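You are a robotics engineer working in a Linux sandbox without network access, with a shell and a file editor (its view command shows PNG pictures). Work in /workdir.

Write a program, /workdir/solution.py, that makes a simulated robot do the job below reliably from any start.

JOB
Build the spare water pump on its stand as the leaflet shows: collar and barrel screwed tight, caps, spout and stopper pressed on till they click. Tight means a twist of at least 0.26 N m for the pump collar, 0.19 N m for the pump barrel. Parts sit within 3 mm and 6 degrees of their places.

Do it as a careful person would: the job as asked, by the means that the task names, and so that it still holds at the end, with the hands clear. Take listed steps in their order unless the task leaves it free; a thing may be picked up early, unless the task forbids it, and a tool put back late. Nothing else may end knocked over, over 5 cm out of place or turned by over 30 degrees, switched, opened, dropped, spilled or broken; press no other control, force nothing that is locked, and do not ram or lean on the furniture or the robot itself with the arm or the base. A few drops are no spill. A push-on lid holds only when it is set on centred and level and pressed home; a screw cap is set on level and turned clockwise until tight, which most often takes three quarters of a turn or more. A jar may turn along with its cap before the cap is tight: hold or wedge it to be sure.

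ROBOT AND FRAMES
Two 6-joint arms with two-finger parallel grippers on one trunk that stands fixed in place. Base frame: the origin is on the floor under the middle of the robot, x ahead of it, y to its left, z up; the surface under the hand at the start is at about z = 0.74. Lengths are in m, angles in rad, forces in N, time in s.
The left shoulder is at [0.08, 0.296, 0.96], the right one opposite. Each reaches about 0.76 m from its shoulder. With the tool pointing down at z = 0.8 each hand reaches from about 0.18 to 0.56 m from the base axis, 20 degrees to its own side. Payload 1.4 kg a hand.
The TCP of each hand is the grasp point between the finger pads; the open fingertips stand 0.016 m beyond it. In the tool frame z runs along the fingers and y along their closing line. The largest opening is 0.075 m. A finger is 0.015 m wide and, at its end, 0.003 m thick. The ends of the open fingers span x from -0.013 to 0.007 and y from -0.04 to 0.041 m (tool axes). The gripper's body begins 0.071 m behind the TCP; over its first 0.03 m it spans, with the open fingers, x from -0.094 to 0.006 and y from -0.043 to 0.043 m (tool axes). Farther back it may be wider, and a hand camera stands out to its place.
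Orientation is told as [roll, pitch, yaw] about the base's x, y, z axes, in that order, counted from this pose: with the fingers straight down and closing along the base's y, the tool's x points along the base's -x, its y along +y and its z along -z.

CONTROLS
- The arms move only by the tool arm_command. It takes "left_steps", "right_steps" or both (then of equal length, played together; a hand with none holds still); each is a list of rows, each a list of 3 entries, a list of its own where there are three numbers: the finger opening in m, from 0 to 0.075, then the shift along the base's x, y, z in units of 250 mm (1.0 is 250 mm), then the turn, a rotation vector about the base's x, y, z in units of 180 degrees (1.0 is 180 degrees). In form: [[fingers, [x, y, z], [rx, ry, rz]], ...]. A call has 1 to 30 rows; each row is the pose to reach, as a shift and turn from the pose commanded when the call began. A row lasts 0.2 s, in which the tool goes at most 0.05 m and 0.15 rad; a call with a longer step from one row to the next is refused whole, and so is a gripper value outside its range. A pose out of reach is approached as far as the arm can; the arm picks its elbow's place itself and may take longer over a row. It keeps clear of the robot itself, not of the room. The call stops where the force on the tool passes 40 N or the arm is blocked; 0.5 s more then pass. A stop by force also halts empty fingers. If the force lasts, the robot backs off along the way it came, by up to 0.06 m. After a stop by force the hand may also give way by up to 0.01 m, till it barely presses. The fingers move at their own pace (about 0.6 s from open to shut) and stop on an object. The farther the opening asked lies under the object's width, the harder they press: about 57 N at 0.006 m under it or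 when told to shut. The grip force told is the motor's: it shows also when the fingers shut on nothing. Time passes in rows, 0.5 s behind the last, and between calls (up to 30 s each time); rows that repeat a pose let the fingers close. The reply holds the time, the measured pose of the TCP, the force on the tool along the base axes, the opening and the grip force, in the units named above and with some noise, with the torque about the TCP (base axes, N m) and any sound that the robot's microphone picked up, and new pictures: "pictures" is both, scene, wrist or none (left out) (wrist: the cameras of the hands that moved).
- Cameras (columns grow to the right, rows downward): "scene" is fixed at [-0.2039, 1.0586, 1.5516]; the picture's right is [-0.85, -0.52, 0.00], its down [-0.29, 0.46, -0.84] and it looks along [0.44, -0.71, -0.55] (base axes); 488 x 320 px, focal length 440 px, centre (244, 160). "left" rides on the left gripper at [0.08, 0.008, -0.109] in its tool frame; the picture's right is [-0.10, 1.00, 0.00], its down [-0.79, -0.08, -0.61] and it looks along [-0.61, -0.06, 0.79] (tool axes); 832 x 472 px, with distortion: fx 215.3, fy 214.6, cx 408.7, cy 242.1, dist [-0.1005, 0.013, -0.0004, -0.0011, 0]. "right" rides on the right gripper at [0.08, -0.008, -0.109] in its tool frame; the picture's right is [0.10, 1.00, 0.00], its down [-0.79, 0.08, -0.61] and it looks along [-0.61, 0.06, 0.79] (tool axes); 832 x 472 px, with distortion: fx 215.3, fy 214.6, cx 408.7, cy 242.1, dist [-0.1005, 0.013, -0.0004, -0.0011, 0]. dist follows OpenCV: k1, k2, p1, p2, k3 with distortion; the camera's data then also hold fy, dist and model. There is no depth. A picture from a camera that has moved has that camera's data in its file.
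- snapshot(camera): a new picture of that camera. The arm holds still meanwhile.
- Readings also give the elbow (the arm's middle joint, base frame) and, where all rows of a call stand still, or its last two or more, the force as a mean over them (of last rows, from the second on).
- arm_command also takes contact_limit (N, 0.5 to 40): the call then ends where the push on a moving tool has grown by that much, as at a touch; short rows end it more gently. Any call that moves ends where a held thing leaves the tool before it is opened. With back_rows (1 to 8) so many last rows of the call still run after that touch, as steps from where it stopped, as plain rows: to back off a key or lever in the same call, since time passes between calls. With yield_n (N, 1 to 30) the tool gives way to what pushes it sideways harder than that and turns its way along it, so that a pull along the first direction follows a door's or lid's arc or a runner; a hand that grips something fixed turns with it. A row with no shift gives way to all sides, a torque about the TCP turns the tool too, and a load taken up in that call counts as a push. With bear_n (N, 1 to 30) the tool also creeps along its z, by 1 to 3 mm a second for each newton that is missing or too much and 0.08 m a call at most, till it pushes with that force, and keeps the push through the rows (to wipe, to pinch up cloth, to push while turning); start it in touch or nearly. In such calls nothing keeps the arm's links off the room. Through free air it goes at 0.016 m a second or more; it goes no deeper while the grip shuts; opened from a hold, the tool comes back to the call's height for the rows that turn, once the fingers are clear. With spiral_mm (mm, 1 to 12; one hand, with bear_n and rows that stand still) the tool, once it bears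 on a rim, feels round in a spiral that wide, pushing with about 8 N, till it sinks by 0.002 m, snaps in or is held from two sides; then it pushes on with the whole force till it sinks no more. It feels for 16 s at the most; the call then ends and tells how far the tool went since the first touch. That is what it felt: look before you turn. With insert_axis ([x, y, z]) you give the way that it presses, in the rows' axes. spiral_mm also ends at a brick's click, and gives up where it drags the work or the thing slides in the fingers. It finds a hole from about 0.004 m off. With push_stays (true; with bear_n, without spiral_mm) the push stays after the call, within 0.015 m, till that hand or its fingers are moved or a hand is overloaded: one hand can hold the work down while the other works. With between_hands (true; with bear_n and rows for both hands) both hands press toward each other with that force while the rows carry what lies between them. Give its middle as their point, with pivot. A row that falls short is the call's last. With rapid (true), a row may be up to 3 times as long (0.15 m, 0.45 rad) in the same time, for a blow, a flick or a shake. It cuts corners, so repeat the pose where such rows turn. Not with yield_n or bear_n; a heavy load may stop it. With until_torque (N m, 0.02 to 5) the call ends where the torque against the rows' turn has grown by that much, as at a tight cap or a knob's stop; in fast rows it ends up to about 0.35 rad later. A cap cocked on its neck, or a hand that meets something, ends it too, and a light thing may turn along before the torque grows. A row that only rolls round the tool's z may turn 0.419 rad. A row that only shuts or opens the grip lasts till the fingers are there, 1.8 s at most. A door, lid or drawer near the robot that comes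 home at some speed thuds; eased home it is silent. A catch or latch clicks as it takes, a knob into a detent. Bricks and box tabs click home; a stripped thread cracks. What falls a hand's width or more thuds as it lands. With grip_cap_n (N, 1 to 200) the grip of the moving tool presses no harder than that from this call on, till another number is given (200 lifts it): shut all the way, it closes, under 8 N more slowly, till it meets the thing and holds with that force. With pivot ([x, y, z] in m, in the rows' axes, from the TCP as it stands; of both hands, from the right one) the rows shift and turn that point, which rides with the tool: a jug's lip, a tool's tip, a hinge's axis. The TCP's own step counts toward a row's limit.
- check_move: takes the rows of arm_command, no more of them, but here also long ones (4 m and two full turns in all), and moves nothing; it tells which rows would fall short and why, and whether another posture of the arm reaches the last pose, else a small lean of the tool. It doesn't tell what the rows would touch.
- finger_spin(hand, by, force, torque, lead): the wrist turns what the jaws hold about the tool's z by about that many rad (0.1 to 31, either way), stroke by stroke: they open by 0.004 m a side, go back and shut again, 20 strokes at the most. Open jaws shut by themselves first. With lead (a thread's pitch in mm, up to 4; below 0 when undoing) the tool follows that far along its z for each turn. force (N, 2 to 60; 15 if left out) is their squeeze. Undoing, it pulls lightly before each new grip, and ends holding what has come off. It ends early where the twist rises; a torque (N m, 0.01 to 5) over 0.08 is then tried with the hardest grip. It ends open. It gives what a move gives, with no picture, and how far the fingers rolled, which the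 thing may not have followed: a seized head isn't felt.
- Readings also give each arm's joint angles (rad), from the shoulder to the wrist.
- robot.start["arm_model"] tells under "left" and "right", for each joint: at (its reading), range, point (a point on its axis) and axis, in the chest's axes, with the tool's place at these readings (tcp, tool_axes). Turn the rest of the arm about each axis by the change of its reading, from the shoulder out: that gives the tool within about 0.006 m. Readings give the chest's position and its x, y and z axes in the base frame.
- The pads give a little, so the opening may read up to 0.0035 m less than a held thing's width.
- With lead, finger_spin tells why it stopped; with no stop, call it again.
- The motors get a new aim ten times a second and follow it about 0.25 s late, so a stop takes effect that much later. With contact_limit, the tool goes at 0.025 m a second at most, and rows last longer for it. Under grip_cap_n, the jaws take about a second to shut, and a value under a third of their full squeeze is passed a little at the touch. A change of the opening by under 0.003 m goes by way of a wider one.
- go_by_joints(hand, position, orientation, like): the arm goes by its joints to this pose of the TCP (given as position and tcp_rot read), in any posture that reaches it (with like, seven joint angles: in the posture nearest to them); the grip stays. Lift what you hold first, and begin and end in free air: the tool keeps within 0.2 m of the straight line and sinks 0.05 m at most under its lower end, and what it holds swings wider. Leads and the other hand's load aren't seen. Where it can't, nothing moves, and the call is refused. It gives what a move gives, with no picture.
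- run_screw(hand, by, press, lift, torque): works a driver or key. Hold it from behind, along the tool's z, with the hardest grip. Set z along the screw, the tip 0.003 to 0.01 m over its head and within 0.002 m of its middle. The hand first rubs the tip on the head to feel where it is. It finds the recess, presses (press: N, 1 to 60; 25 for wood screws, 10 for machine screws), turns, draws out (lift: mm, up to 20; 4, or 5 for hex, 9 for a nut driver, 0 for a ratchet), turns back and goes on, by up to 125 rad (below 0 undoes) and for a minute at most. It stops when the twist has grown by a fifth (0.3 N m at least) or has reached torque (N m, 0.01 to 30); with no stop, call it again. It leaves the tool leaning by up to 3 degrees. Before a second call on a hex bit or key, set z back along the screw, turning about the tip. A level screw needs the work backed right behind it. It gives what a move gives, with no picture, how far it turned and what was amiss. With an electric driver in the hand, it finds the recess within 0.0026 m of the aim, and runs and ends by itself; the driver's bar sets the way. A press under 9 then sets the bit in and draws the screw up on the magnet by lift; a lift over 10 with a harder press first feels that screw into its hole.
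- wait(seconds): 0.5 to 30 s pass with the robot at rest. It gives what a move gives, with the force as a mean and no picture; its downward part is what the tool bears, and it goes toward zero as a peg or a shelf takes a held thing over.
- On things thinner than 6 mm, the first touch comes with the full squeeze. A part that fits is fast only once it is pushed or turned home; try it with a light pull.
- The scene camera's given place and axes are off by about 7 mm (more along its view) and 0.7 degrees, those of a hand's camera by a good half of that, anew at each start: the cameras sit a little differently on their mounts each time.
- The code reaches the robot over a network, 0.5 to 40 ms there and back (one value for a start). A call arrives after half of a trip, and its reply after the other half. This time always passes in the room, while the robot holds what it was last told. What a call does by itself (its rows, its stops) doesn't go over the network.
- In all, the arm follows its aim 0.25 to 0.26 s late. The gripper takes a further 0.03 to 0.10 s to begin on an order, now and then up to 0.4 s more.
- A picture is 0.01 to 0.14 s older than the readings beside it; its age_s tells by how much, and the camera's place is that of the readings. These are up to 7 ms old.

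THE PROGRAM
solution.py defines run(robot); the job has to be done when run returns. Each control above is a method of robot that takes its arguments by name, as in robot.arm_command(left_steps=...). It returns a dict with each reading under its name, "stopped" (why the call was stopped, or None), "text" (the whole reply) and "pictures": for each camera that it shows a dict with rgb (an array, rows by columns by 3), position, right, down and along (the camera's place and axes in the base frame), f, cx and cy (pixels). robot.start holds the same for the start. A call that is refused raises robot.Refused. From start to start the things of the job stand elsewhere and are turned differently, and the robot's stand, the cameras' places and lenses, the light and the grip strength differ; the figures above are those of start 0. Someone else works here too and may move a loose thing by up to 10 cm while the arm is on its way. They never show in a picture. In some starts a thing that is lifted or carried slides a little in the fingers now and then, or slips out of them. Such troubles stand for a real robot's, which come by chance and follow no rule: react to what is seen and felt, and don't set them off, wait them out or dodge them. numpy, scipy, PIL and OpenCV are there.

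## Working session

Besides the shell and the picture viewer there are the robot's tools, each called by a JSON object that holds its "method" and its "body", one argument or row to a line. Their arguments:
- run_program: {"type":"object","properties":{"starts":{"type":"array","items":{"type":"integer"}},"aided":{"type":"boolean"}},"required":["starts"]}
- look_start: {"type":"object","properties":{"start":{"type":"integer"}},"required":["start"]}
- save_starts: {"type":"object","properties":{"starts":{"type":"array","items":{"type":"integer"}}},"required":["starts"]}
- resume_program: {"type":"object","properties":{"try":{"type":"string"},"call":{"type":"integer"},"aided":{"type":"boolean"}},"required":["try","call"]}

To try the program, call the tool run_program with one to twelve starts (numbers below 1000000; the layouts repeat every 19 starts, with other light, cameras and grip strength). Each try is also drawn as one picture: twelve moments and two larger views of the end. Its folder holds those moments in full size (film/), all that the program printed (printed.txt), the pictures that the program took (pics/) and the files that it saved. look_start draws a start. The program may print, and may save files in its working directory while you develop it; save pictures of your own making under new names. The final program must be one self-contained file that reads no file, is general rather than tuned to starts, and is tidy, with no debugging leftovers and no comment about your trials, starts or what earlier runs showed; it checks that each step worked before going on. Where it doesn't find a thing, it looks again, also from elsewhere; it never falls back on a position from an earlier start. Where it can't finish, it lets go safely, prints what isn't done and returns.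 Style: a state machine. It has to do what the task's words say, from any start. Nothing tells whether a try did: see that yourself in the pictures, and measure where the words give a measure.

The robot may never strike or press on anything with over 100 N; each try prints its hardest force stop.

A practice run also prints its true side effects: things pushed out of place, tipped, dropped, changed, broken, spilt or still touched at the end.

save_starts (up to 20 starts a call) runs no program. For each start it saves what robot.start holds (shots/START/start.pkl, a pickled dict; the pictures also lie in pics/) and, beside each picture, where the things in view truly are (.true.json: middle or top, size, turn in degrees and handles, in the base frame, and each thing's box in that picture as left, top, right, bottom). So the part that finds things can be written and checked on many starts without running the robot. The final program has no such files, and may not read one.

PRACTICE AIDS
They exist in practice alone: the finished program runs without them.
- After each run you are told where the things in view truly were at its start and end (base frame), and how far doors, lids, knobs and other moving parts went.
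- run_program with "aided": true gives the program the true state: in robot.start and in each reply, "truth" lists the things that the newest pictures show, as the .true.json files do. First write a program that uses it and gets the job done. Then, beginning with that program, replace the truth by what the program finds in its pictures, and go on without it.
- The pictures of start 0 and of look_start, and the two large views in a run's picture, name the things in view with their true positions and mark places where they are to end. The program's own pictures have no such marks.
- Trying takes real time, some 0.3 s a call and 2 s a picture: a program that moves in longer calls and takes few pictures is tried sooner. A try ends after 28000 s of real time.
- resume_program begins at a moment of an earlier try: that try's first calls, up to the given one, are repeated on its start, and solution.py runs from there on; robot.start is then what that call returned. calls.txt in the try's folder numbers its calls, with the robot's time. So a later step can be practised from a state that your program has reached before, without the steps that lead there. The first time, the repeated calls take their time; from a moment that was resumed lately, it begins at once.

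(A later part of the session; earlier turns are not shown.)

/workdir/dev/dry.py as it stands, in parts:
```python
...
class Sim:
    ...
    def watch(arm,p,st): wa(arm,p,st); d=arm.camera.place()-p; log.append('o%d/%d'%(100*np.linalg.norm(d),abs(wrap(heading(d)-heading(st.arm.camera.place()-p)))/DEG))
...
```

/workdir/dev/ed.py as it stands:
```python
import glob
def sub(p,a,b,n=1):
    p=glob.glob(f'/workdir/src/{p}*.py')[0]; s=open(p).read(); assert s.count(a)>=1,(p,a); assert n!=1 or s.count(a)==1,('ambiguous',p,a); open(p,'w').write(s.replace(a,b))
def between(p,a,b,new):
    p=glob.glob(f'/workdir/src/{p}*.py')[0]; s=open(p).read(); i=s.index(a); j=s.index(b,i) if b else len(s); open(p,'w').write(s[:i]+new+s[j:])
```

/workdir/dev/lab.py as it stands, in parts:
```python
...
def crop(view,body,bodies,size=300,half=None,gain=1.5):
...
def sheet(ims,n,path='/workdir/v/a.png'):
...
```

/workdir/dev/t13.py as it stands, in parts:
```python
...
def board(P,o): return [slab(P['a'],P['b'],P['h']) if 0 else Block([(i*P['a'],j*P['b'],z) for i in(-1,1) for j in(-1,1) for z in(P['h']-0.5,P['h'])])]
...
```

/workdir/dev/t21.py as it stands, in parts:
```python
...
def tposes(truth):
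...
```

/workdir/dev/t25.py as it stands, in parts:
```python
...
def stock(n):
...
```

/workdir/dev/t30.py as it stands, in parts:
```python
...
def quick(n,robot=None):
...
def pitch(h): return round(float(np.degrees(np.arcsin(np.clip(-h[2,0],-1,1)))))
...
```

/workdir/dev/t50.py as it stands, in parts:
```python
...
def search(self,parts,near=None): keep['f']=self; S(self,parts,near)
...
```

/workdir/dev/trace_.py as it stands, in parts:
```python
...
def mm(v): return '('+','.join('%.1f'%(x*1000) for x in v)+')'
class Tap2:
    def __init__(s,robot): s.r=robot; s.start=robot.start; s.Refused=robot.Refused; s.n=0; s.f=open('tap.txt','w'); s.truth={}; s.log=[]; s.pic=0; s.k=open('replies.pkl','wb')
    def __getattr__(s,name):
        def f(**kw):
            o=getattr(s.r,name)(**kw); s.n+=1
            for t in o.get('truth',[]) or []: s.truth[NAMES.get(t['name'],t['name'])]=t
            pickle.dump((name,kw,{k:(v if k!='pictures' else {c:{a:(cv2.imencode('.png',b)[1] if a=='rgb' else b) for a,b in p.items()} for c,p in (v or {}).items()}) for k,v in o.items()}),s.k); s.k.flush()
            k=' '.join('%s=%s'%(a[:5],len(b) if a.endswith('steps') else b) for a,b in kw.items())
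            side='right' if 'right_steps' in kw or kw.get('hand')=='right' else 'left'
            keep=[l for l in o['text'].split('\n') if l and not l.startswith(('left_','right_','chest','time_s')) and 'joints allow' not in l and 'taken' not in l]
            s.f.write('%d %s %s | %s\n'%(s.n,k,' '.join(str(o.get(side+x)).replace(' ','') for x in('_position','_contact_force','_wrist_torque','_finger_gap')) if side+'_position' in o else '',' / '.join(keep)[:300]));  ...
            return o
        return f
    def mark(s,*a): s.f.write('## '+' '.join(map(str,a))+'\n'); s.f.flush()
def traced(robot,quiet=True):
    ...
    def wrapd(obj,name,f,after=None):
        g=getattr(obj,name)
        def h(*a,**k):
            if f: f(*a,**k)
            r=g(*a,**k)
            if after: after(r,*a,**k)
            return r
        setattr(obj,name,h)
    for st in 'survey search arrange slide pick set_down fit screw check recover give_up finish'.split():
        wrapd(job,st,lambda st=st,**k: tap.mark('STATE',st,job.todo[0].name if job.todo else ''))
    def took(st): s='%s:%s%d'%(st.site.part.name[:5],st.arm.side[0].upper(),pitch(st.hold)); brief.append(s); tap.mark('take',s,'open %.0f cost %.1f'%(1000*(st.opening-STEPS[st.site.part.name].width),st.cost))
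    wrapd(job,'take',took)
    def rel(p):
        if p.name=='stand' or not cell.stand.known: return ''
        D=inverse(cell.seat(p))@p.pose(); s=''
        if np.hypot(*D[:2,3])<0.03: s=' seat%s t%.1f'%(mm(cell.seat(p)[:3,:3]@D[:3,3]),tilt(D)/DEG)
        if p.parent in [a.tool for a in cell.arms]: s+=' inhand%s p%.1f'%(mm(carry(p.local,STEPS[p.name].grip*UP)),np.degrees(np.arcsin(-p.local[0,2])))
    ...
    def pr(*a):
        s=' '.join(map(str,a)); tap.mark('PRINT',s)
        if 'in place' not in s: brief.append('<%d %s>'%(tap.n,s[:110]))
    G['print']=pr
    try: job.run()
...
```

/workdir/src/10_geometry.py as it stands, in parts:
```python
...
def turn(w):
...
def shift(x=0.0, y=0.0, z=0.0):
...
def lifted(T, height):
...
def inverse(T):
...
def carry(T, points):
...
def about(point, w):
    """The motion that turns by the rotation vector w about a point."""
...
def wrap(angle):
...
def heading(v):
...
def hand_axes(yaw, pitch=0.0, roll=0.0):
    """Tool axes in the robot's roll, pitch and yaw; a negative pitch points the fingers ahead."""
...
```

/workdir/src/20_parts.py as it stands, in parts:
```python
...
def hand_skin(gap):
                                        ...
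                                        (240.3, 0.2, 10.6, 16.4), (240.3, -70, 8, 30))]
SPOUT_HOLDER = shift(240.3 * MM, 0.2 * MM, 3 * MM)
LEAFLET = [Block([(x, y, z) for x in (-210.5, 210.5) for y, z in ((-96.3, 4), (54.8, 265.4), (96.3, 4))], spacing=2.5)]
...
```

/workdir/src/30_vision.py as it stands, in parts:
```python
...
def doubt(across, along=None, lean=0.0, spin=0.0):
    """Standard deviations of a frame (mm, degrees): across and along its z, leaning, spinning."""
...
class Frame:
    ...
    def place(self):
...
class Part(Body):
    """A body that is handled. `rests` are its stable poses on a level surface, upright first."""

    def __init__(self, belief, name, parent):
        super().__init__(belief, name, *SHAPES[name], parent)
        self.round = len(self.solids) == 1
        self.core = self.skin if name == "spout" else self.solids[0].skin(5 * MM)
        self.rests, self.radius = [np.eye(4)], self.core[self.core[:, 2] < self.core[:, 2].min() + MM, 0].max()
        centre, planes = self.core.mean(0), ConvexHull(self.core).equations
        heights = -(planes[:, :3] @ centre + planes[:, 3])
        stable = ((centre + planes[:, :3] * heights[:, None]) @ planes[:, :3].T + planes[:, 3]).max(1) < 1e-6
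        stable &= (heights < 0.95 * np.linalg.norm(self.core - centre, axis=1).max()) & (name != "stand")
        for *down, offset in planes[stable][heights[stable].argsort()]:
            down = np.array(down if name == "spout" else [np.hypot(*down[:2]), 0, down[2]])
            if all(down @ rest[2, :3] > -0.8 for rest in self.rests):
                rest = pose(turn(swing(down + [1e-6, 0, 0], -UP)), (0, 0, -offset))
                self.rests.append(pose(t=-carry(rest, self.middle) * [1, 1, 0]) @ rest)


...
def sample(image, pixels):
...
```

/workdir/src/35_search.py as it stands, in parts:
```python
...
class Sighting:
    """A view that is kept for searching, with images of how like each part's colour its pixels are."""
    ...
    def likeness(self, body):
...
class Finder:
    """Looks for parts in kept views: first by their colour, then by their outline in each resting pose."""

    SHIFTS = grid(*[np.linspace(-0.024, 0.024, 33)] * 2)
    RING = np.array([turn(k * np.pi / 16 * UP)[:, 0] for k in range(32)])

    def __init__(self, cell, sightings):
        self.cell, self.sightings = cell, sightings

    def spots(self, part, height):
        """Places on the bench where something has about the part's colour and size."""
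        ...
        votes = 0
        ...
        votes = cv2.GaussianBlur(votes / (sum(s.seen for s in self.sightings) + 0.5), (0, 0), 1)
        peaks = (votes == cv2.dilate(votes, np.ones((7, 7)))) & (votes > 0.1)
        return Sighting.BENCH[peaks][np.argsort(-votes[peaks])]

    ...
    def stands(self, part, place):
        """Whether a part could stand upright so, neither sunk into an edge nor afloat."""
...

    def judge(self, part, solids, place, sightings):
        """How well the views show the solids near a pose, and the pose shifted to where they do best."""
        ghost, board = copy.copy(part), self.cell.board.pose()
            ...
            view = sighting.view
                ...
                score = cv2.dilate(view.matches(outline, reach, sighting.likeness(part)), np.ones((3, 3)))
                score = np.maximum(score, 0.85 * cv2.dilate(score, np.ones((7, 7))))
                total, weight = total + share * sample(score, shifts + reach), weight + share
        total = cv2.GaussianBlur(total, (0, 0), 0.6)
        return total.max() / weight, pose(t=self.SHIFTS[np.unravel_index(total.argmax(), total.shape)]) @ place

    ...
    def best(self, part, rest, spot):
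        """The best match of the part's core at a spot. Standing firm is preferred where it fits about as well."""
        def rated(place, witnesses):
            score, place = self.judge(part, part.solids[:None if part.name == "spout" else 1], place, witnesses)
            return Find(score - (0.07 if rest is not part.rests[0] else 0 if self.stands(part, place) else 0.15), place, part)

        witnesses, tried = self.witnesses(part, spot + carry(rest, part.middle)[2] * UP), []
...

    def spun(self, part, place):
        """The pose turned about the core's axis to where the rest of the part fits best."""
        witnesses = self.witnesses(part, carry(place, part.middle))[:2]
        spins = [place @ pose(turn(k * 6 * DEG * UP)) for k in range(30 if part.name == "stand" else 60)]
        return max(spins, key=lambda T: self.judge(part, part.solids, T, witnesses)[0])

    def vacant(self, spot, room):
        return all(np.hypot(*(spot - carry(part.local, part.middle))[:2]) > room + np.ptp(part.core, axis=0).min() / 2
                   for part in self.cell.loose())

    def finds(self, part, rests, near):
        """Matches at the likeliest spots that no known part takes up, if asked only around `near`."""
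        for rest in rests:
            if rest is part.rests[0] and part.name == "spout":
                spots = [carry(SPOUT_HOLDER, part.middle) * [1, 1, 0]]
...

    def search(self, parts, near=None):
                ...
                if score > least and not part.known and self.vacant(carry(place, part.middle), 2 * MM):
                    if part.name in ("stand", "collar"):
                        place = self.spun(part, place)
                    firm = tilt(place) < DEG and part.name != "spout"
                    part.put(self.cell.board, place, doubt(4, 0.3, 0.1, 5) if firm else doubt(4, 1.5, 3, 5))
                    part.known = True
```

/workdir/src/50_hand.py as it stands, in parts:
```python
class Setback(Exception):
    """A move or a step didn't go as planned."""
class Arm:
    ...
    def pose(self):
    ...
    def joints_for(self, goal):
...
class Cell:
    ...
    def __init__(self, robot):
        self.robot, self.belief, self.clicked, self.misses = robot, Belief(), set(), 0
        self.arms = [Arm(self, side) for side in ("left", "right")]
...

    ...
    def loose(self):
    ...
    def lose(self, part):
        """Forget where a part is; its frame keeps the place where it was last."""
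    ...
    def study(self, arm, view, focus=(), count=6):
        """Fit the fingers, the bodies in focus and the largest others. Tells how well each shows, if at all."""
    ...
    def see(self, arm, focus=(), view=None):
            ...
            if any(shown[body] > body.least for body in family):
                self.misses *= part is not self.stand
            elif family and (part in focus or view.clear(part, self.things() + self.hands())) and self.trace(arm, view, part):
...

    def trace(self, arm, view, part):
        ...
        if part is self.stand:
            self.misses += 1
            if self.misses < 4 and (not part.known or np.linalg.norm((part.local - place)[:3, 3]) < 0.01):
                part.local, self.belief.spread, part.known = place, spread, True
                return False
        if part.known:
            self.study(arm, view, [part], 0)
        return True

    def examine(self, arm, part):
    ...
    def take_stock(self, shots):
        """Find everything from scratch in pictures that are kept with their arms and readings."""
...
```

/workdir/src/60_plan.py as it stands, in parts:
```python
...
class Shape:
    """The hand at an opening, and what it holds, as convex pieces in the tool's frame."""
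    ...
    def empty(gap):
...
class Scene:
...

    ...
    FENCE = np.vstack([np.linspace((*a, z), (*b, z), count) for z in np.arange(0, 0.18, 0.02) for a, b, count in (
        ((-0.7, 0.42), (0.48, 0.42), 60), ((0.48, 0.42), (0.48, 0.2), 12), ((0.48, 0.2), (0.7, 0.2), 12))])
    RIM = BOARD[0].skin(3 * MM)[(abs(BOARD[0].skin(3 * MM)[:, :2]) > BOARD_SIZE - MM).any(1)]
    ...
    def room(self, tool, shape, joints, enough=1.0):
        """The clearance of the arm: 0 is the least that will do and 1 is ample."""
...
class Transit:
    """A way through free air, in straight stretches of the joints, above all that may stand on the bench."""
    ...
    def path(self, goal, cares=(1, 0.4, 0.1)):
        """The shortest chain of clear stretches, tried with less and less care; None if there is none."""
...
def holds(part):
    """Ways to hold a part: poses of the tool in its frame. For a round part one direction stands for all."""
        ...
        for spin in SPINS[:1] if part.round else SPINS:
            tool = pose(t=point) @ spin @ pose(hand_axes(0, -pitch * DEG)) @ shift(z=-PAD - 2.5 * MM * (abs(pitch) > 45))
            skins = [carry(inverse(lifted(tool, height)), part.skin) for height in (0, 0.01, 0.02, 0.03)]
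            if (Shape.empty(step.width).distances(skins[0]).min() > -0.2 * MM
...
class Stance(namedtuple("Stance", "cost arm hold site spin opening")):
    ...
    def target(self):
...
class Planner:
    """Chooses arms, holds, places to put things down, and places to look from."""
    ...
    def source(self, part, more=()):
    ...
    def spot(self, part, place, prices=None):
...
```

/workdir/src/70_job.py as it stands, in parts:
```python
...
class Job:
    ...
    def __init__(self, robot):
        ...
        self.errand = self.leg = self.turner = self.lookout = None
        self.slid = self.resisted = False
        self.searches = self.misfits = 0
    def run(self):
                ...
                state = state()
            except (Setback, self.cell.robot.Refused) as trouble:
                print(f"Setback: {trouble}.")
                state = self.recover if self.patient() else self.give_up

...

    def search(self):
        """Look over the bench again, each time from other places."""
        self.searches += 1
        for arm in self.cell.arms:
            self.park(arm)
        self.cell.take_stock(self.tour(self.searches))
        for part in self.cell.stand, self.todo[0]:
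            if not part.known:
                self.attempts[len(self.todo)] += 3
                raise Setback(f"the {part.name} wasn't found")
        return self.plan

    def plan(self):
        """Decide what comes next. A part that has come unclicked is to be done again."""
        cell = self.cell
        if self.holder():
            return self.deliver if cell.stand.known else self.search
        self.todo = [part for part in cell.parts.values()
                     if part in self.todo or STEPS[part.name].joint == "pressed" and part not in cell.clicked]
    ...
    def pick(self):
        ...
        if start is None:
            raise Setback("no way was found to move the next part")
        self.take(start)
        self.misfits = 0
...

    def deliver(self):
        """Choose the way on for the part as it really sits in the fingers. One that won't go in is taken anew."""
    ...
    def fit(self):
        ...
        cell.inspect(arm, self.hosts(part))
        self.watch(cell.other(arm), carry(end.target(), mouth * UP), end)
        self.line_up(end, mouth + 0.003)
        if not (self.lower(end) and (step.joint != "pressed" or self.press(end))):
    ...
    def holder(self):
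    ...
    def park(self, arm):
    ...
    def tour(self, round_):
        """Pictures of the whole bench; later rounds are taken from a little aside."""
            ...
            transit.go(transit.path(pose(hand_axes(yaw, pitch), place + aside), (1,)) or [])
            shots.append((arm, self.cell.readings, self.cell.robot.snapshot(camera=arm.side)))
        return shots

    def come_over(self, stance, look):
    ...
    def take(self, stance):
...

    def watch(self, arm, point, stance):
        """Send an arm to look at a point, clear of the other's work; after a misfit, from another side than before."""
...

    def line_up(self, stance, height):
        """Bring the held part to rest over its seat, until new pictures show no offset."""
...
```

View /workdir/v/a.png

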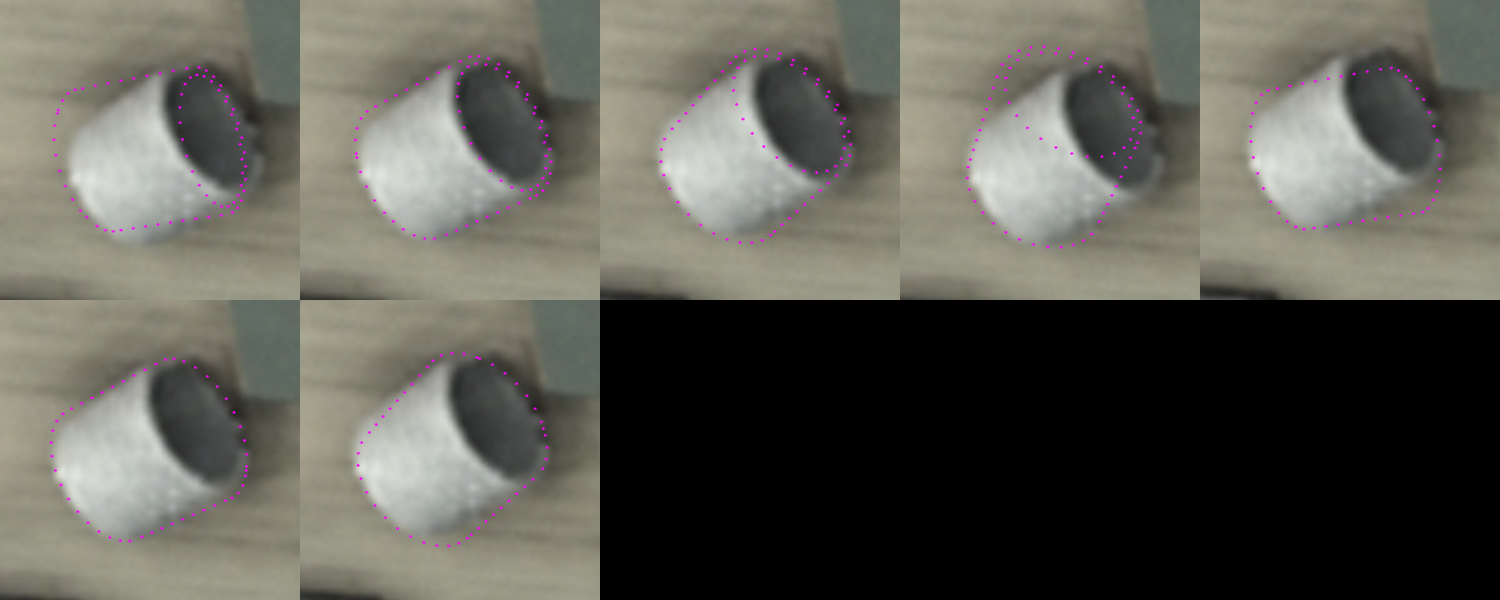

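```bash
cd /workdir/dev; python - <<'E'
from ed import *
sub('35','''    def judge(self, part, solids, place, sightings):
        """How well the views show the solids near a pose, and the pose shifted to where they do best."""''',
'''    def judge(self, part, solids, place, sightings, summed=False):
        """How well the views show the solids near a pose, and the pose shifted to where they do best.

        The score is a mean over the outline; if summed, every edge that fits better than by chance adds to it."""''')
sub('35','''                score = np.maximum(score, 0.85 * cv2.dilate(score, np.ones((7, 7))))
                total, weight = total + share * sample(score, shifts + reach), weight + share
''','''                score = sample(np.maximum(score, 0.85 * cv2.dilate(score, np.ones((7, 7)))), shifts + reach)
                total += len(outline) * (score - 0.2) if summed else share * score
                weight += 0 if summed else share
''')
between('35','    def spun(','    def vacant','''    def spun(self, part, place):
        """The pose turned to where the whole part fits best: about its own axis, or if it lies, end for end."""
        witnesses = self.witnesses(part, carry(place, part.middle))[:2]
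        if abs(place[2, 2]) < 0.5:
            spins = [about(carry(place, part.middle), (half + k) * DEG * UP) @ place
                     for half in (0, 180) for k in (-10, -5, 0, 5, 10)]
            return max((self.judge(part, part.solids, T, witnesses, True) for T in spins), key=lambda pair: pair[0])[1]
        spins = [place @ pose(turn(k * 6 * DEG * UP)) for k in range({"stand": 30, "collar": 60}.get(part.name, 1))]
        return max(spins, key=lambda T: self.judge(part, part.solids, T, witnesses)[0])

''')
between('35','                    if part.name in ("stand", "collar"):','                    part.known = True','''                    place = self.spun(part, place)
                    firm = min(abs(place[2, 2] - rest[2, 2]) for rest in part.rests) < 1e-4 and part.name != "spout"
                    sigma = (doubt(4, 0.3, 0.1, 5) if firm else doubt(4, 1.5, 3, 5)).reshape(2, 3)
                    part.put(self.cell.board, place, np.sqrt(sigma ** 2 @ place[:3, :3] ** 2).ravel())
''')
sub('35','''(votes > 0.1)
''','''(votes > 0.1) & self.OWN
''')
sub('35','''    RING = np.array(''','''    OWN = (Sighting.BENCH[..., :2] < NEIGHBOUR).any(2)
    RING = np.array(''')
sub('20','''SPOUT_HOLDER = ''','''NEIGHBOUR = (0.48, 0.2)    # in the board's frame; beyond this corner the bench holds other equipment
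SPOUT_HOLDER = ''')
sub('60','''((-0.7, 0.42), (0.48, 0.42), 60), ((0.48, 0.42), (0.48, 0.2), 12), ((0.48, 0.2), (0.7, 0.2), 12))])''',
'''((-0.7, 0.42), (NEIGHBOUR[0], 0.42), 60), ((NEIGHBOUR[0], 0.42), NEIGHBOUR, 12), (NEIGHBOUR, (0.7, NEIGHBOUR[1]), 12))])''')
sub('60','''            tool = pose(t=point) @ spin @ pose(hand_axes(0, -pitch * DEG)) @ shift(z=-PAD - 2.5 * MM * (abs(pitch) > 45))
''','''            depth = PAD + 2.5 * MM * (abs(pitch) > 45 and step.width < 0.025)
            tool = pose(t=point) @ spin @ pose(hand_axes(0, -pitch * DEG)) @ shift(z=-depth)
''')
sub('70','''            except (Setback, self.cell.robot.Refused) as trouble:
                print(f"Setback: {trouble}.")
                state =''','''            except Exception as trouble:
                print(f"Setback: {trouble}.")
                state =''')
sub('70','''            except (Setback, self.cell.robot.Refused) as trouble:''','''            except Exception as trouble:''')
between('70','    def search(self):','    def plan(self):','''    def search(self):
        """Look over the bench again, each time from other places, and closely where the next part was last."""
        cell, self.searches = self.cell, self.searches + 1
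        for arm in cell.arms:
            self.park(arm)
        shots = self.tour(self.searches)
        for arm in () if self.holder() else cell.arms:
            self.park(cell.other(arm))
            self.watch(arm, self.todo[0].place(), [], arm.camera.place())
            shots.append(self.shot(arm))
        cell.take_stock(shots)
        for part in cell.stand, self.todo[0]:
            if not part.known:
                self.attempts[len(self.todo)] += 3
                raise Setback(f"the {part.name} wasn't found")
        return self.plan

''')
sub('70','''            raise Setback("no way was found to move the next part")
        self.take(start)''','''            return self.unblock
        self.take(start)''')
sub('70','''    def deliver(self):''','''    def unblock(self):
        """No arm can take the part: look for it anew, and if that is no help, take a neighbour away."""
        part, self.blocked = self.todo[0], not self.blocked
        distances = {other: np.linalg.norm(other.place() - part.place()) for other in self.cell.loose()
                     if other not in (part, self.cell.stand) and other.name != "spout"}
        for other in () if self.blocked else sorted(distances, key=distances.get):
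            self.errand = functools.partial(self.planner.aside, other)
            if distances[other] < 0.12 and self.errand().cost < np.inf:
                return self.pick
        self.cell.lose(part)
        raise Setback(f"no way was found to move the {part.name}")

    def deliver(self):''')
sub('70','self.slid = self.resisted = False','self.slid = self.resisted = self.blocked = False')
sub('70','''            shots.append((arm, self.cell.readings, self.cell.robot.snapshot(camera=arm.side)))
        return shots
''','''            shots.append(self.shot(arm))
        return shots

    def shot(self, arm):
        return arm, self.cell.readings, self.cell.robot.snapshot(camera=arm.side)
''')
between('70','    def watch(self','    def line_up','''    def watch(self, arm, point, avoid, partner):
        """Send an arm to look at a point, clear of some point clouds and from another side than `partner`."""
        lookouts = self.planner.lookouts(arm, point, avoid, partner)
        arm.opening = Arm.NARROW
        transit = Transit(self.cell, arm)
        transit.go(next(filter(None, (transit.path(goal, (1,)) for goal in lookouts[:9])), []))
        self.lookout = arm.camera.place()

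''')
sub('70','''        self.watch(cell.other(arm), carry(end.target(), mouth * UP), end)
''','''        work = [carry(lifted(end.tool(), height), hand_skin(round(end.opening, 2))) for height in (0, 0.04)]
        self.watch(cell.other(arm), carry(end.target(), mouth * UP), work,
                   arm.camera.place() if self.misfits % 2 else self.lookout)
''')
s=open('trace_.py').read()
s=s.replace("s.k=open('replies.pkl','wb')\n","s.k=open('replies.pkl','wb'); pickle.dump(pack(robot.start),open('start.pkl','wb'))\n")
s=s.replace("class Tap2:","def pack(o): return {k:(v if k!='pictures' else {c:{a:(cv2.imencode('.png',b)[1] if a=='rgb' else b) for a,b in p.items()} for c,p in (v or {}).items()}) for k,v in o.items()}\nclass Tap2:")
s=s.replace("tap.mark('PRINT',s)\n","tap.mark('PRINT',s)\n        if sys.exc_info()[0] not in (None,Setback): brief.append(traceback.format_exc()[-500:])\n")
s=s.replace("'survey search arrange","'survey search unblock arrange")
open('trace_.py','w').write(s)
E
python t25.py 18; cat dry.py; cat rl.py; grep -n "ck/" *.py | head
```

```text
18 scale 0.994 med 0.5 leaf [-10.   0.] -0 low [('holders', 0.28)] t 8.5
from t30 import *
class Sim:
    class Refused(Exception): pass
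    def __init__(s,start): s.start=start; s.n=0; s.rows=0; s.pics=0; s.turned=Counter()
    def arm_command(s,**kw):
        side='left' if 'left_steps' in kw else 'right'; rows=kw[side+'_steps']; cell=s.job.cell; arm=cell.arms[side=='right']; s.n+=1; s.rows+=len(rows)
        assert 1<=len(rows)<=30
        prev=arm.aim; text=''; stopped=None
        for f,t,r in rows:
            T=pose(turn(np.array(r)*np.pi)@arm.aim[:3,:3],arm.aim[:3,3]+np.array(t)*0.25)
            assert np.linalg.norm((T-prev)[:3,3])<0.05 and np.linalg.norm(rotvec(T[:3,:3]@prev[:3,:3].T))<0.15
            if arm.kinematics.room(arm.kinematics.joints(T))<-0.03: text='out of reach'; print('   OOR',arm.kinematics.joints(T)); T=prev; break
            if 'until_torque' in kw:
                p=s.job.todo[0]
                if s.turned[p]>4*np.pi: stopped='torque'; T=prev; break
                s.turned[p]+=np.linalg.norm(rotvec(T[:3,:3]@prev[:3,:3].T))
            prev=T
        if arm.held:
            p=arm.held; st=STEPS[p.name]
            if p is not cell.stand:
                true=arm.error.correct(T)[0]@arm.tool.local@p.local; D=inverse(cell.seat(p))@true
                if np.hypot(*D[:2,3])<0.005 and D[2,3]<st.early:
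                    T=lifted(T,st.early-D[2,3]); text+='snap' if st.joint=='pressed' else ''
        R=T[:3,:3]@np.diag([-1.,1,-1]); rpy=[np.arctan2(R[2,1],R[2,2]),-np.arcsin(R[2,0]),np.arctan2(R[1,0],R[0,0])]
        gap=f if f>0 else STEPS[s.target.name].width-0.001
        return {**cell.readings,side+'_position':T[:3,3],side+'_tcp_rot':rpy,side+'_finger_gap':gap,'text':text,'stopped':stopped}
def dry(n):
    cell=quick(n,Sim); R=cell.robot
    for a in cell.arms:
        T=a.read; Q=T[:3,:3]@np.diag([-1.,1,-1]); cell.readings[a.side+'_position']=T[:3,3]; cell.readings[a.side+'_tcp_rot']=[np.arctan2(Q[2,1],Q[2,2]),-np.arcsin(Q[2,0]),np.arctan2(Q[1,0],Q[0,0])]
    cell.belief.spread*=0; cell.belief.spread+=np.eye(len(cell.belief.spread))*1e-12
    job=Job.__new__(Job); Cell_=Cell; globals_=Job.__init__.__globals__; globals_['Cell']=lambda r:cell; job.__init__(R); globals_['Cell']=Cell_; R.job=job
    def see(arm,focus=(),view=None): R.pics+=1; return {b:0.8 for b in focus}
    cell.see=cell.inspect=see; cell.find_spin=cell.examine=lambda a,p:see(a,[p]); job.survey=job.plan; job.PATIENCE=5; log=[]
    co=job.close_on
    def close_on(st): R.target=st.site.part; co(st)
    job.close_on=close_on
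    def wrapd(name,f):
        g=getattr(job,name)
        def h(*a,**k): f(*a,**k); return g(*a,**k)
        setattr(job,name,h)
    wrapd('take',lambda st:log.append('%s:%s%d/%d(%.1f)'%(st.site.part.name[:5],st.arm.side[0].upper(),pitch(st.hold),(st.opening-STEPS[st.site.part.name].width)*1000+.5,st.cost)))
    wrapd('set_down',lambda:log.append('v'))
    wrapd('fit',lambda:log.append('>%.1f'%job.leg.end.cost))
    wrapd('slide',lambda:log.append('SLIDE%.0f'%(1000*np.linalg.norm(job.leg.end.target()[:3,3]-cell.stand.place()))))
    lo=job.planner.lookouts
    def lookout(arm,p,av,e):
        return lo(arm,p,av)
    wa=job.watch
    def watch(arm,p,st): wa(arm,p,st); d=arm.camera.place()-p; log.append('o%d/%d'%(100*np.linalg.norm(d),abs(wrap(heading(d)-heading(st.arm.camera.place()-p)))/DEG))
    job.watch=watch
    globals_['print']=lambda *a: None if 'in place' in str(a[0]) else log.append(' '.join(map(str,a)))
    t=time.time(); job.run(); del globals_['print']
    print(n,' '.join(log),'| strokes',[job.strokes[cell.parts[k]] for k in('collar','barrel')],'calls',R.n,'rows',R.rows,'pics',R.pics,'t %.0f'%(time.time()-t),flush=True)
if __name__=='__main__':
    for n in map(int,sys.argv[1:]): dry(n)
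from lab import *
def replies(path):
    f=open(glob.glob(f'/workdir/runs/{path}/replies.pkl')[0],'rb'); out=[None]
    while True:
        try: out.append(pickle.load(f))
        except EOFError: return out
def tr(o,*names): return {NAMES[t['name']]:(t['centre'][:2],t['foot_top_z'][0],t['yaw'],t.get('tilt')) for t in o.get('truth',[]) if NAMES.get(t['name']) in names}
def unpack(o):
    o=dict(o); o['pictures']={c:{a:(cv2.imdecode(b,1) if a=='rgb' else b) for a,b in p.items()} for c,p in (o.get('pictures') or {}).items()}; return o
lab.py:110:    pickle.dump((cell,r.n,r.truth),open('/workdir/ck/%s.pkl'%name,'wb')); cell.robot=r; cell.reply=rep; print('CHECKPOINT',name,r.n)
lab.py:112:    cell,n,tr=pickle.load(open('/workdir/ck/%s.pkl'%name,'rb')); robot.n=n; robot.truth=tr; cell.robot=robot; return cell
mk.py:6:    pickle.dump(st,open(f'/workdir/ck/stock{n}.pkl','wb'))
t30.py:3:    st=pickle.load(open(f'/workdir/ck/stock{n}.pkl','rb'))
t40.py:19:    pickle.dump(D,open('/workdir/ck/moves.pkl','wb'))
t41.py:3:D=pickle.load(open('/workdir/ck/moves.pkl','rb'))
t42.py:3:D=pickle.load(open('/workdir/ck/moves.pkl','rb'))
```

```bash
cd /workdir/dev; cat mk.py t30.py; python - <<'E'
s=open('dry.py').read()
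s=s.replace("def watch(arm,p,st): wa(arm,p,st); d=arm.camera.place()-p; log.append('o%d/%d'%(100*np.linalg.norm(d),abs(wrap(heading(d)-heading(st.arm.camera.place()-p)))/DEG))","def watch(arm,p,av,e): wa(arm,p,av,e); d=arm.camera.place()-p; log.append('o%d/%d'%(100*np.linalg.norm(d),abs(wrap(heading(d)-heading(e-p)))/DEG))")
open('dry.py','w').write(s)
E
(python t25.py 0 1 2 3 4 5 6 7 8 9 > /tmp/a.txt 2>&1 &  python t25.py 10 11 12 13 14 15 16 17 > /tmp/b.txt 2>&1; wait; cat /tmp/a.txt /tmp/b.txt)
```

```text
from t25 import *
import types
for n in map(int,sys.argv[1:]):
    cell,shots,truth=stock(n)
    st={'board':cell.board.local,'leaflet':cell.leaflet.local,'parts':{k:p.local for k,p in cell.parts.items()},'err':[a.error.values for a in cell.arms],'start':{k:(v if k!='pictures' else {s:{a:(b if a!='rgb' else b[:4,:4]) for a,b in q.items()} for s,q in v.items()}) for k,v in cell.robot.start.items()}}
    pickle.dump(st,open(f'/workdir/ck/stock{n}.pkl','wb'))
from lab import *
def quick(n,robot=None):
    st=pickle.load(open(f'/workdir/ck/stock{n}.pkl','rb'))
    cell=Cell(robot(st['start']) if robot else Fake(st['start'])); cell.board.local=st['board']; cell.leaflet.local=st['leaflet']; cell.leaflet.known=cell.holders.known=True
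    for k,T in st['parts'].items(): cell.parts[k].local=T; cell.parts[k].known=True
    for a,v in zip(cell.arms,st['err']):
        a.error.values=v; a.moved_to(a.kinematics.forward(a.home)); a.aim=a.read
    return cell
def pitch(h): return round(float(np.degrees(np.arcsin(np.clip(-h[2,0],-1,1)))))
def desc(leg): return 'NONE' if leg.cost==np.inf else '%s%d%s %.1f'%(leg.start.arm.side[0].upper(),pitch(leg.start.hold),'' if leg.end.site.seat else '>',leg.cost)
if __name__=='__main__':
  for n in map(int,sys.argv[1:]):
    cell=quick(n); P=Planner(cell); t=time.time()
    if n==0: print({k:(len(holds(p)),sorted({pitch(h.tool) for h in holds(p)})) for k,p in cell.parts.items()}, time.time()-t)
    t=time.time(); pr=P.spin_prices(cell.stand.pose())
    print(n,P.reaches(cell.stand.local[:3,3]).round(2),pr[::2].round(1),'t %.1f'%(time.time()-t),flush=True)
0 scale 0.994 med 0.2 leaf [0. 0.] -0 low [] t 10.7
1 scale 0.996 med 0.5 leaf [ 2. -0.] -1 [stand e1 dz0 tilt 0/0 spin 3] low [('fingers', 0.32), ('holders', 0.24)] t 8.7
2 scale 0.996 med 0.6 leaf [-52.  -1.] 0 low [('holders', 0.26)] t 7.5
3 scale 0.997 med 0.3 leaf [1. 0.] -0 [valve cap e3 dz-0 tilt 0/0 spin 0] low [('holders', 0.3)] t 10.4
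4 scale 0.995 med 0.2 leaf [1. 1.] 0 low [('holders', 0.26)] t 9.1
5 scale 0.996 med 0.3 leaf [-2. -2.] 0 low [] t 9.2
6 scale 0.996 med 0.5 leaf [0. 1.] 0 low [] t 10.1
7 scale 0.995 med 0.4 leaf [-18.   2.] -1 low [] t 10.4
8 scale 0.995 med 0.4 leaf [ 1. -1.] -0 low [('fingers', 0.31), ('holders', 0.29)] t 9.3
9 scale 0.995 med 0.4 leaf [1. 0.] -0 low [] t 9.7
10 scale 0.996 med 0.5 leaf [0. 0.] -1 low [('holders', 0.31), ('spring', 0.27)] t 9.1
11 scale 0.995 med 0.3 leaf [1. 1.] -0 low [] t 8.6
12 scale 0.996 med 0.4 leaf [-0. -1.] -0 low [('fingers', 0.29)] t 8.7
13 scale 0.993 med 0.3 leaf [-2.  2.] 0 low [('holders', 0.27)] t 9.4
14 scale 0.998 med 0.9 leaf [ 1. -3.] 0 [spring e384 dz-9 tilt 0/0 spin 0] low [('fingers', 0.28)] t 11.2
15 scale 0.996 med 0.4 leaf [-0. -0.] -0 low [] t 10.1
16 scale 0.996 med 0.5 leaf [ 3. -2.] -0 low [('holders', 0.26)] t 11.3
17 scale 0.998 med 0.6 leaf [ 3. -3.] -0 low [('holders', 0.25)] t 10.8
```

```bash
cd /workdir/dev; cat > t50.py <<'E'
from t25 import *
keep={}
S=Finder.search
def search(self,parts,near=None): keep['f']=self; S(self,parts,near)
Finder.search=search
n,name=int(sys.argv[1]),sys.argv[2]
cell,shots,truth=stock(n); F=keep['f']; b=cell.parts[name]; print(b.pose()[:3,2:].T); b.known=False; B=cell.board.pose(); wrong=b.local
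T=tposes(truth)[name]; print('true',(B@T)[:3,3])
for i,rest in enumerate(b.rests):
    print(i,[carry(B,s)[:2].round(2).tolist() for s in F.spots(b,carry(rest,b.middle)[2]-3*MM) if F.vacant(s,0)][:14])
    for f in sorted(F.finds(b,[rest],None),key=merit)[-3:]: print('  ',round(f.score,2),carry(B@f.place,b.middle))
f=F.best(b,b.rests[0],T[:3,3]*[1,1,0]); print(f.score,carry(B@f.place,b.middle),(B@f.place)[:3,2])
ims=[]
for b.local in (f.place,wrong):
  for s,_ in F.witnesses(b,carry(b.local,b.middle))[:3]:
        ims.append(crop(s.view,b,[b],half=30,size=240)); v=copy.copy(s.view); v.image=np.dstack([s.likeness(b)]*3); ims.append(crop(v,b,[],half=30,gain=1,size=240))
sheet(ims,6)
E
python t50.py 14 spring
```

```text
[[ 0.0001 -0.      1.    ]
 [ 0.7149 -0.0978  0.74  ]]
true [0.6252 0.2762 0.749 ]
0 [[0.48, -0.41], [0.62, 0.27], [0.66, 0.27], [0.54, 0.41], [0.69, -0.1], [0.65, -0.55], [0.68, -0.05], [0.69, 0.56], [0.42, -0.16], [0.49, -0.24], [0.72, 0.06], [0.68, 0.04], [0.74, -0.11], [0.72, 0.25]]
   0.38 [0.6254 0.2753 0.7661]
   0.39 [0.6264 0.2754 0.7661]
   0.4 [ 0.7267 -0.1026  0.7571]
1 [[0.48, -0.41], [0.62, 0.27], [0.66, 0.27], [0.54, 0.41], [0.69, -0.1], [0.65, -0.55], [0.68, -0.05], [0.69, 0.56], [0.42, -0.16], [0.49, -0.24], [0.72, 0.06], [0.68, 0.04], [0.74, -0.11], [0.72, 0.25]]
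   0.3 [0.6343 0.277  0.7571]
   0.31 [ 0.7117 -0.1014  0.7571]
   0.32 [0.6264 0.2754 0.7661]
2 [[0.62, 0.27], [0.66, 0.27], [0.54, 0.41], [0.65, -0.55], [0.69, -0.1], [0.68, -0.05], [0.69, 0.56], [0.42, -0.16], [0.72, 0.06], [0.49, -0.25], [0.69, 0.04], [0.74, -0.11], [0.55, -0.5], [0.75, -0.0]]
   0.31 [ 0.4081 -0.1576  0.7652]
   0.33 [0.5532 0.4162 0.7562]
   0.39 [0.6966 0.2269 0.7562]
0.3851645653488892 [0.6267 0.2762 0.7661] [ 0. -0.  1.]
```

View /workdir/v/a.png

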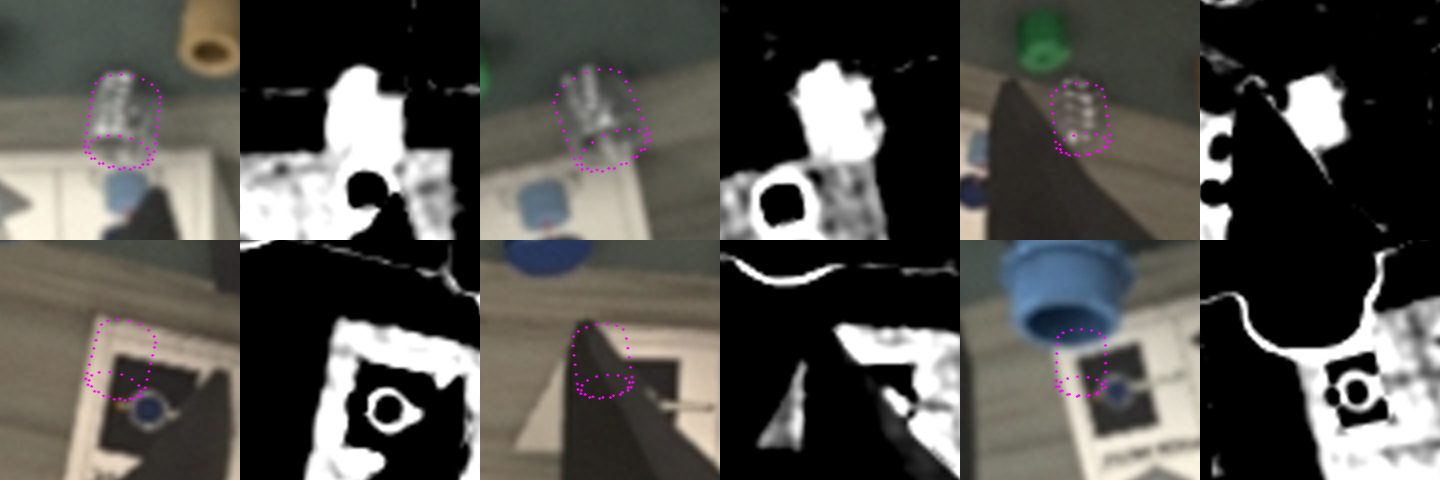

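```bash
cd /workdir/dev; python - <<'E'
from ed import *
between('35','    def vacant','    def finds','''    def vacant(self, spot, room):
        """Whether neither the leaflet nor a known part stands at a spot."""
        x, y, _ = carry(inverse(self.cell.leaflet.local), spot)
        return (abs(x) > 0.225 or y < -0.105) and all(
            np.hypot(*(spot - carry(part.local, part.middle))[:2]) > room + np.ptp(part.core, axis=0).min() / 2
            for part in self.cell.loose())

''')
sub('35','''            return Find(score - (0.07 if rest is not part.rests[0] else 0 if self.stands(part, place) else 0.15), place, part)
''','''            score -= 0.07 if rest is not part.rests[0] else 0 if self.stands(part, place) else 0.15
            score -= 0.05 * sum(np.hypot(*(place[:3, 3] - miss)[:2]) < 0.025 for miss in part.misses)
            return Find(score - 0.04 * (abs(place[:2, 3]) > BOARD_SIZE + 0.02).any(), place, part)
''')
sub('35','''"""The best match of the part's core at a spot. Standing firm is preferred where it fits about as well."""''','''"""The best match of the part's core at a spot. Standing firm on the board is preferred where it fits as well."""''')
sub('30','''    """A body that is handled. `rests` are its stable poses on a level surface, upright first."""
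''','''    """A body that is handled. `rests` are its stable poses, upright first; `misses` are where it was looked for in vain."""
''')
sub('30','''        self.round = len(self.solids) == 1
''','''        self.round, self.misses = len(self.solids) == 1, []
''')
sub('50','''        if part.known:
            self.study(arm, view, [part], 0)
        return True''','''        if part.known:
            self.study(arm, view, [part], 0)
        part.misses.append(place[:3, 3])
        return True''')
sub('50','self.clicked, self.misses = robot','self.clicked, self.unseen = robot')
sub('50','self.misses *= part','self.unseen *= part')
sub('50','''            self.misses += 1
            if self.misses < 4''','''            self.unseen += 1
            if self.unseen < 4''')
sub('70','''        self.cell.lose(part)
        raise Setback(f"no way''','''        self.cell.lose(part)
        part.misses.append(part.local[:3, 3])
        raise Setback(f"no way''')
E
(python mk.py 18 14 2 3 4 6 10 > /tmp/a.txt 2>&1 &  python t25.py 14 18 10 2 3 6 17 > /tmp/b.txt 2>&1; wait; cat /tmp/a.txt /tmp/b.txt); (python dry.py 18 > /tmp/a.txt 2>&1 &  python dry.py 14 > /tmp/b.txt 2>&1; wait; cat /tmp/a.txt /tmp/b.txt)
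```

```text
14 scale 0.997 med 0.9 leaf [ 1. -3.] 0 low [('fingers', 0.28)] t 10.5
18 scale 0.994 med 0.5 leaf [-10.   0.] -0 low [('holders', 0.28)] t 8.6
10 scale 0.996 med 0.5 leaf [0. 0.] -1 low [('holders', 0.31), ('spring', 0.27)] t 9.1
2 scale 0.996 med 0.6 leaf [-52.  -1.] 0 low [('holders', 0.26)] t 8.3
3 scale 0.997 med 0.3 leaf [1. 0.] -0 [valve cap e3 dz-0 tilt 0/0 spin 0] low [('holders', 0.3)] t 8.9
6 scale 0.996 med 0.5 leaf [0. 1.] 0 low [] t 8.7
17 scale 0.998 med 0.6 leaf [ 3. -3.] -0 low [('holders', 0.25)] t 8.6
18 seal:L0/18(0.1) >0.0 o26/94 colla:L12/18(0.3) >0.9 o32/108 tube:L12/18(0.1) >0.6 o26/108 pin:L12/18(0.2) >0.0 o26/93 valve:R12/18(0.1) >0.0 o27/110 sprin:L12/18(0.2) >0.0 o26/93 Setback: no way was found to move the bellows. Setback: 'Sim' object has no attribute 'snapshot'. Setback: 'Sim' object has no attribute 'snapshot'. Setback: 'Sim' object has no attribute 'snapshot'. Setback: 'Sim' object has no attribute 'snapshot'. Not done: bellows, plunger, barrel, push cap, spout, stopper. | strokes [6, 0] calls 156 rows 1818 pics 55 t 48
14 barre:R24/18(0.4) v SLIDE170 stand:R36/18(0.6) seal:R12/18(0.1) >0.0 o27/93 colla:L36/18(0.8) >0.8 o27/93 tube:L36/18(0.6) >0.8 o26/108 pin:L36/18(0.6) >0.0 o27/93 valve:L36/18(0.6) >0.0 o27/93 sprin:L36/18(0.6) >0.0 o27/93 bello:R12/18(0.1) >0.0 o27/93 plung:R12/18(0.1) >0.0 o27/93 barre:L36/18(0.6) >0.0 o27/93 push :R24/18(0.8) >0.0 o27/107 spout:R12/18(0.6) >0.1 o27/77 stopp:R0/18(0.1) >1.6 o33/62 The pump is built. | strokes [6, 6] calls 312 rows 3661 pics 116 t 56
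```

```bash
cd /workdir/dev; cat > t52.py <<'E'
from t30 import *
cell=quick(18); P=Planner(cell); b=cell.parts['bellows']; print(b.pose()[:3,2:].T, b.local[:3,3])
site=P.source(b); arm=cell.arms[1]
for h in holds(b):
    out=[]
    for k,spin in enumerate(SPINS):
        T=b.pose()@spin@h.tool
        if T[2,2]<-0.6:
            q=arm.joints_for(T); q2=arm.joints_for(pose(t=site.way)@T); sc=site.scenes[arm]
            out.append((k,round(np.degrees(np.arccos(-T[2,2]))),round(arm.kinematics.room(q),2),round(arm.kinematics.room(q2),2),round(sc.room(T,Shape.empty(0.052),q),2),round(sc.room(pose(t=site.way)@T,Shape.empty(0.052),q2),2)))
    print(pitch(h.tool),[tuple(map(float,o)) for o in out])
print(site.way)
E
python t52.py
```

```text
[[ 0.5934 -0.8049  0.0001]
 [ 0.504  -0.3843  0.76  ]] [0.4231 0.1617 0.011 ]
0 []
12 []
24 []
36 []
44 [(0.0, 46.0, -5.67, -5.7, -1.88, -1.92), (1.0, 48.0, -5.3, -5.31, -3.71, -3.78), (2.0, 53.0, -4.87, -4.17, -7.29, -7.15), (22.0, 53.0, -6.58, -6.58, -7.29, -2.72), (23.0, 48.0, -6.11, -6.12, -3.71, -1.79)]
52 [(0.0, 38.0, -4.96, -5.02, -5.06, -5.16), (1.0, 40.0, -2.88, -2.87, -6.02, -11.46), (2.0, 47.0, -2.38, -2.34, -13.37, -12.93), (22.0, 47.0, -6.26, -6.29, -3.13, -1.89), (23.0, 40.0, -5.66, -5.72, -2.3, -2.05)]
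65 [(0.0, 25.0, -2.13, -2.22, -13.2, -12.5), (1.0, 29.0, -1.28, -1.36, -3.28, -2.7), (2.0, 38.0, -0.66, -0.7, -3.62, -3.69), (3.0, 50.0, -0.24, -0.18, -4.06, -3.76), (21.0, 50.0, -6.43, -6.46, -3.22, -3.18), (22.0, 38.0, -5.65, -5.73, -2.48, -2.23), (23.0, 29.0, -3.23, -3.32, -4.88, -11.35)]
80 [(0.0, 10.0, -0.59, -0.74, -3.96, -1.91), (1.0, 18.0, 0.29, 0.21, -3.74, -2.11), (2.0, 31.0, 0.58, 0.55, -4.4, -1.94), (3.0, 46.0, 0.74, 0.74, -2.88, -1.95), (21.0, 46.0, -5.78, -5.85, -1.97, -2.02), (22.0, 31.0, -3.11, -3.22, -5.43, -9.72), (23.0, 18.0, -1.73, -1.87, -3.06, -2.11)]
-15 []
-50 [(10.0, 48.0, -5.6, -5.7, -2.35, -1.74), (11.0, 42.0, -2.77, -2.89, -14.94, -13.22), (12.0, 40.0, -1.68, -1.81, -2.58, -2.22), (13.0, 42.0, -0.84, -0.95, -4.41, -3.45), (14.0, 48.0, -0.99, -0.99, -4.34, -3.96)]
-65 [(9.0, 50.0, -5.63, -5.71, -1.85, -1.66), (10.0, 38.0, -2.62, -2.72, -7.89, -7.15), (11.0, 29.0, -1.27, -1.43, -2.44, -1.85), (12.0, 25.0, -0.46, -0.46, -3.47, -1.51), (13.0, 29.0, -0.61, -0.6, -3.45, -2.06), (14.0, 38.0, -0.75, -0.75, -3.4, -1.95), (15.0, 50.0, -0.91, -0.91, -1.93, -1.74)]
[0.     0.     0.0481]
```

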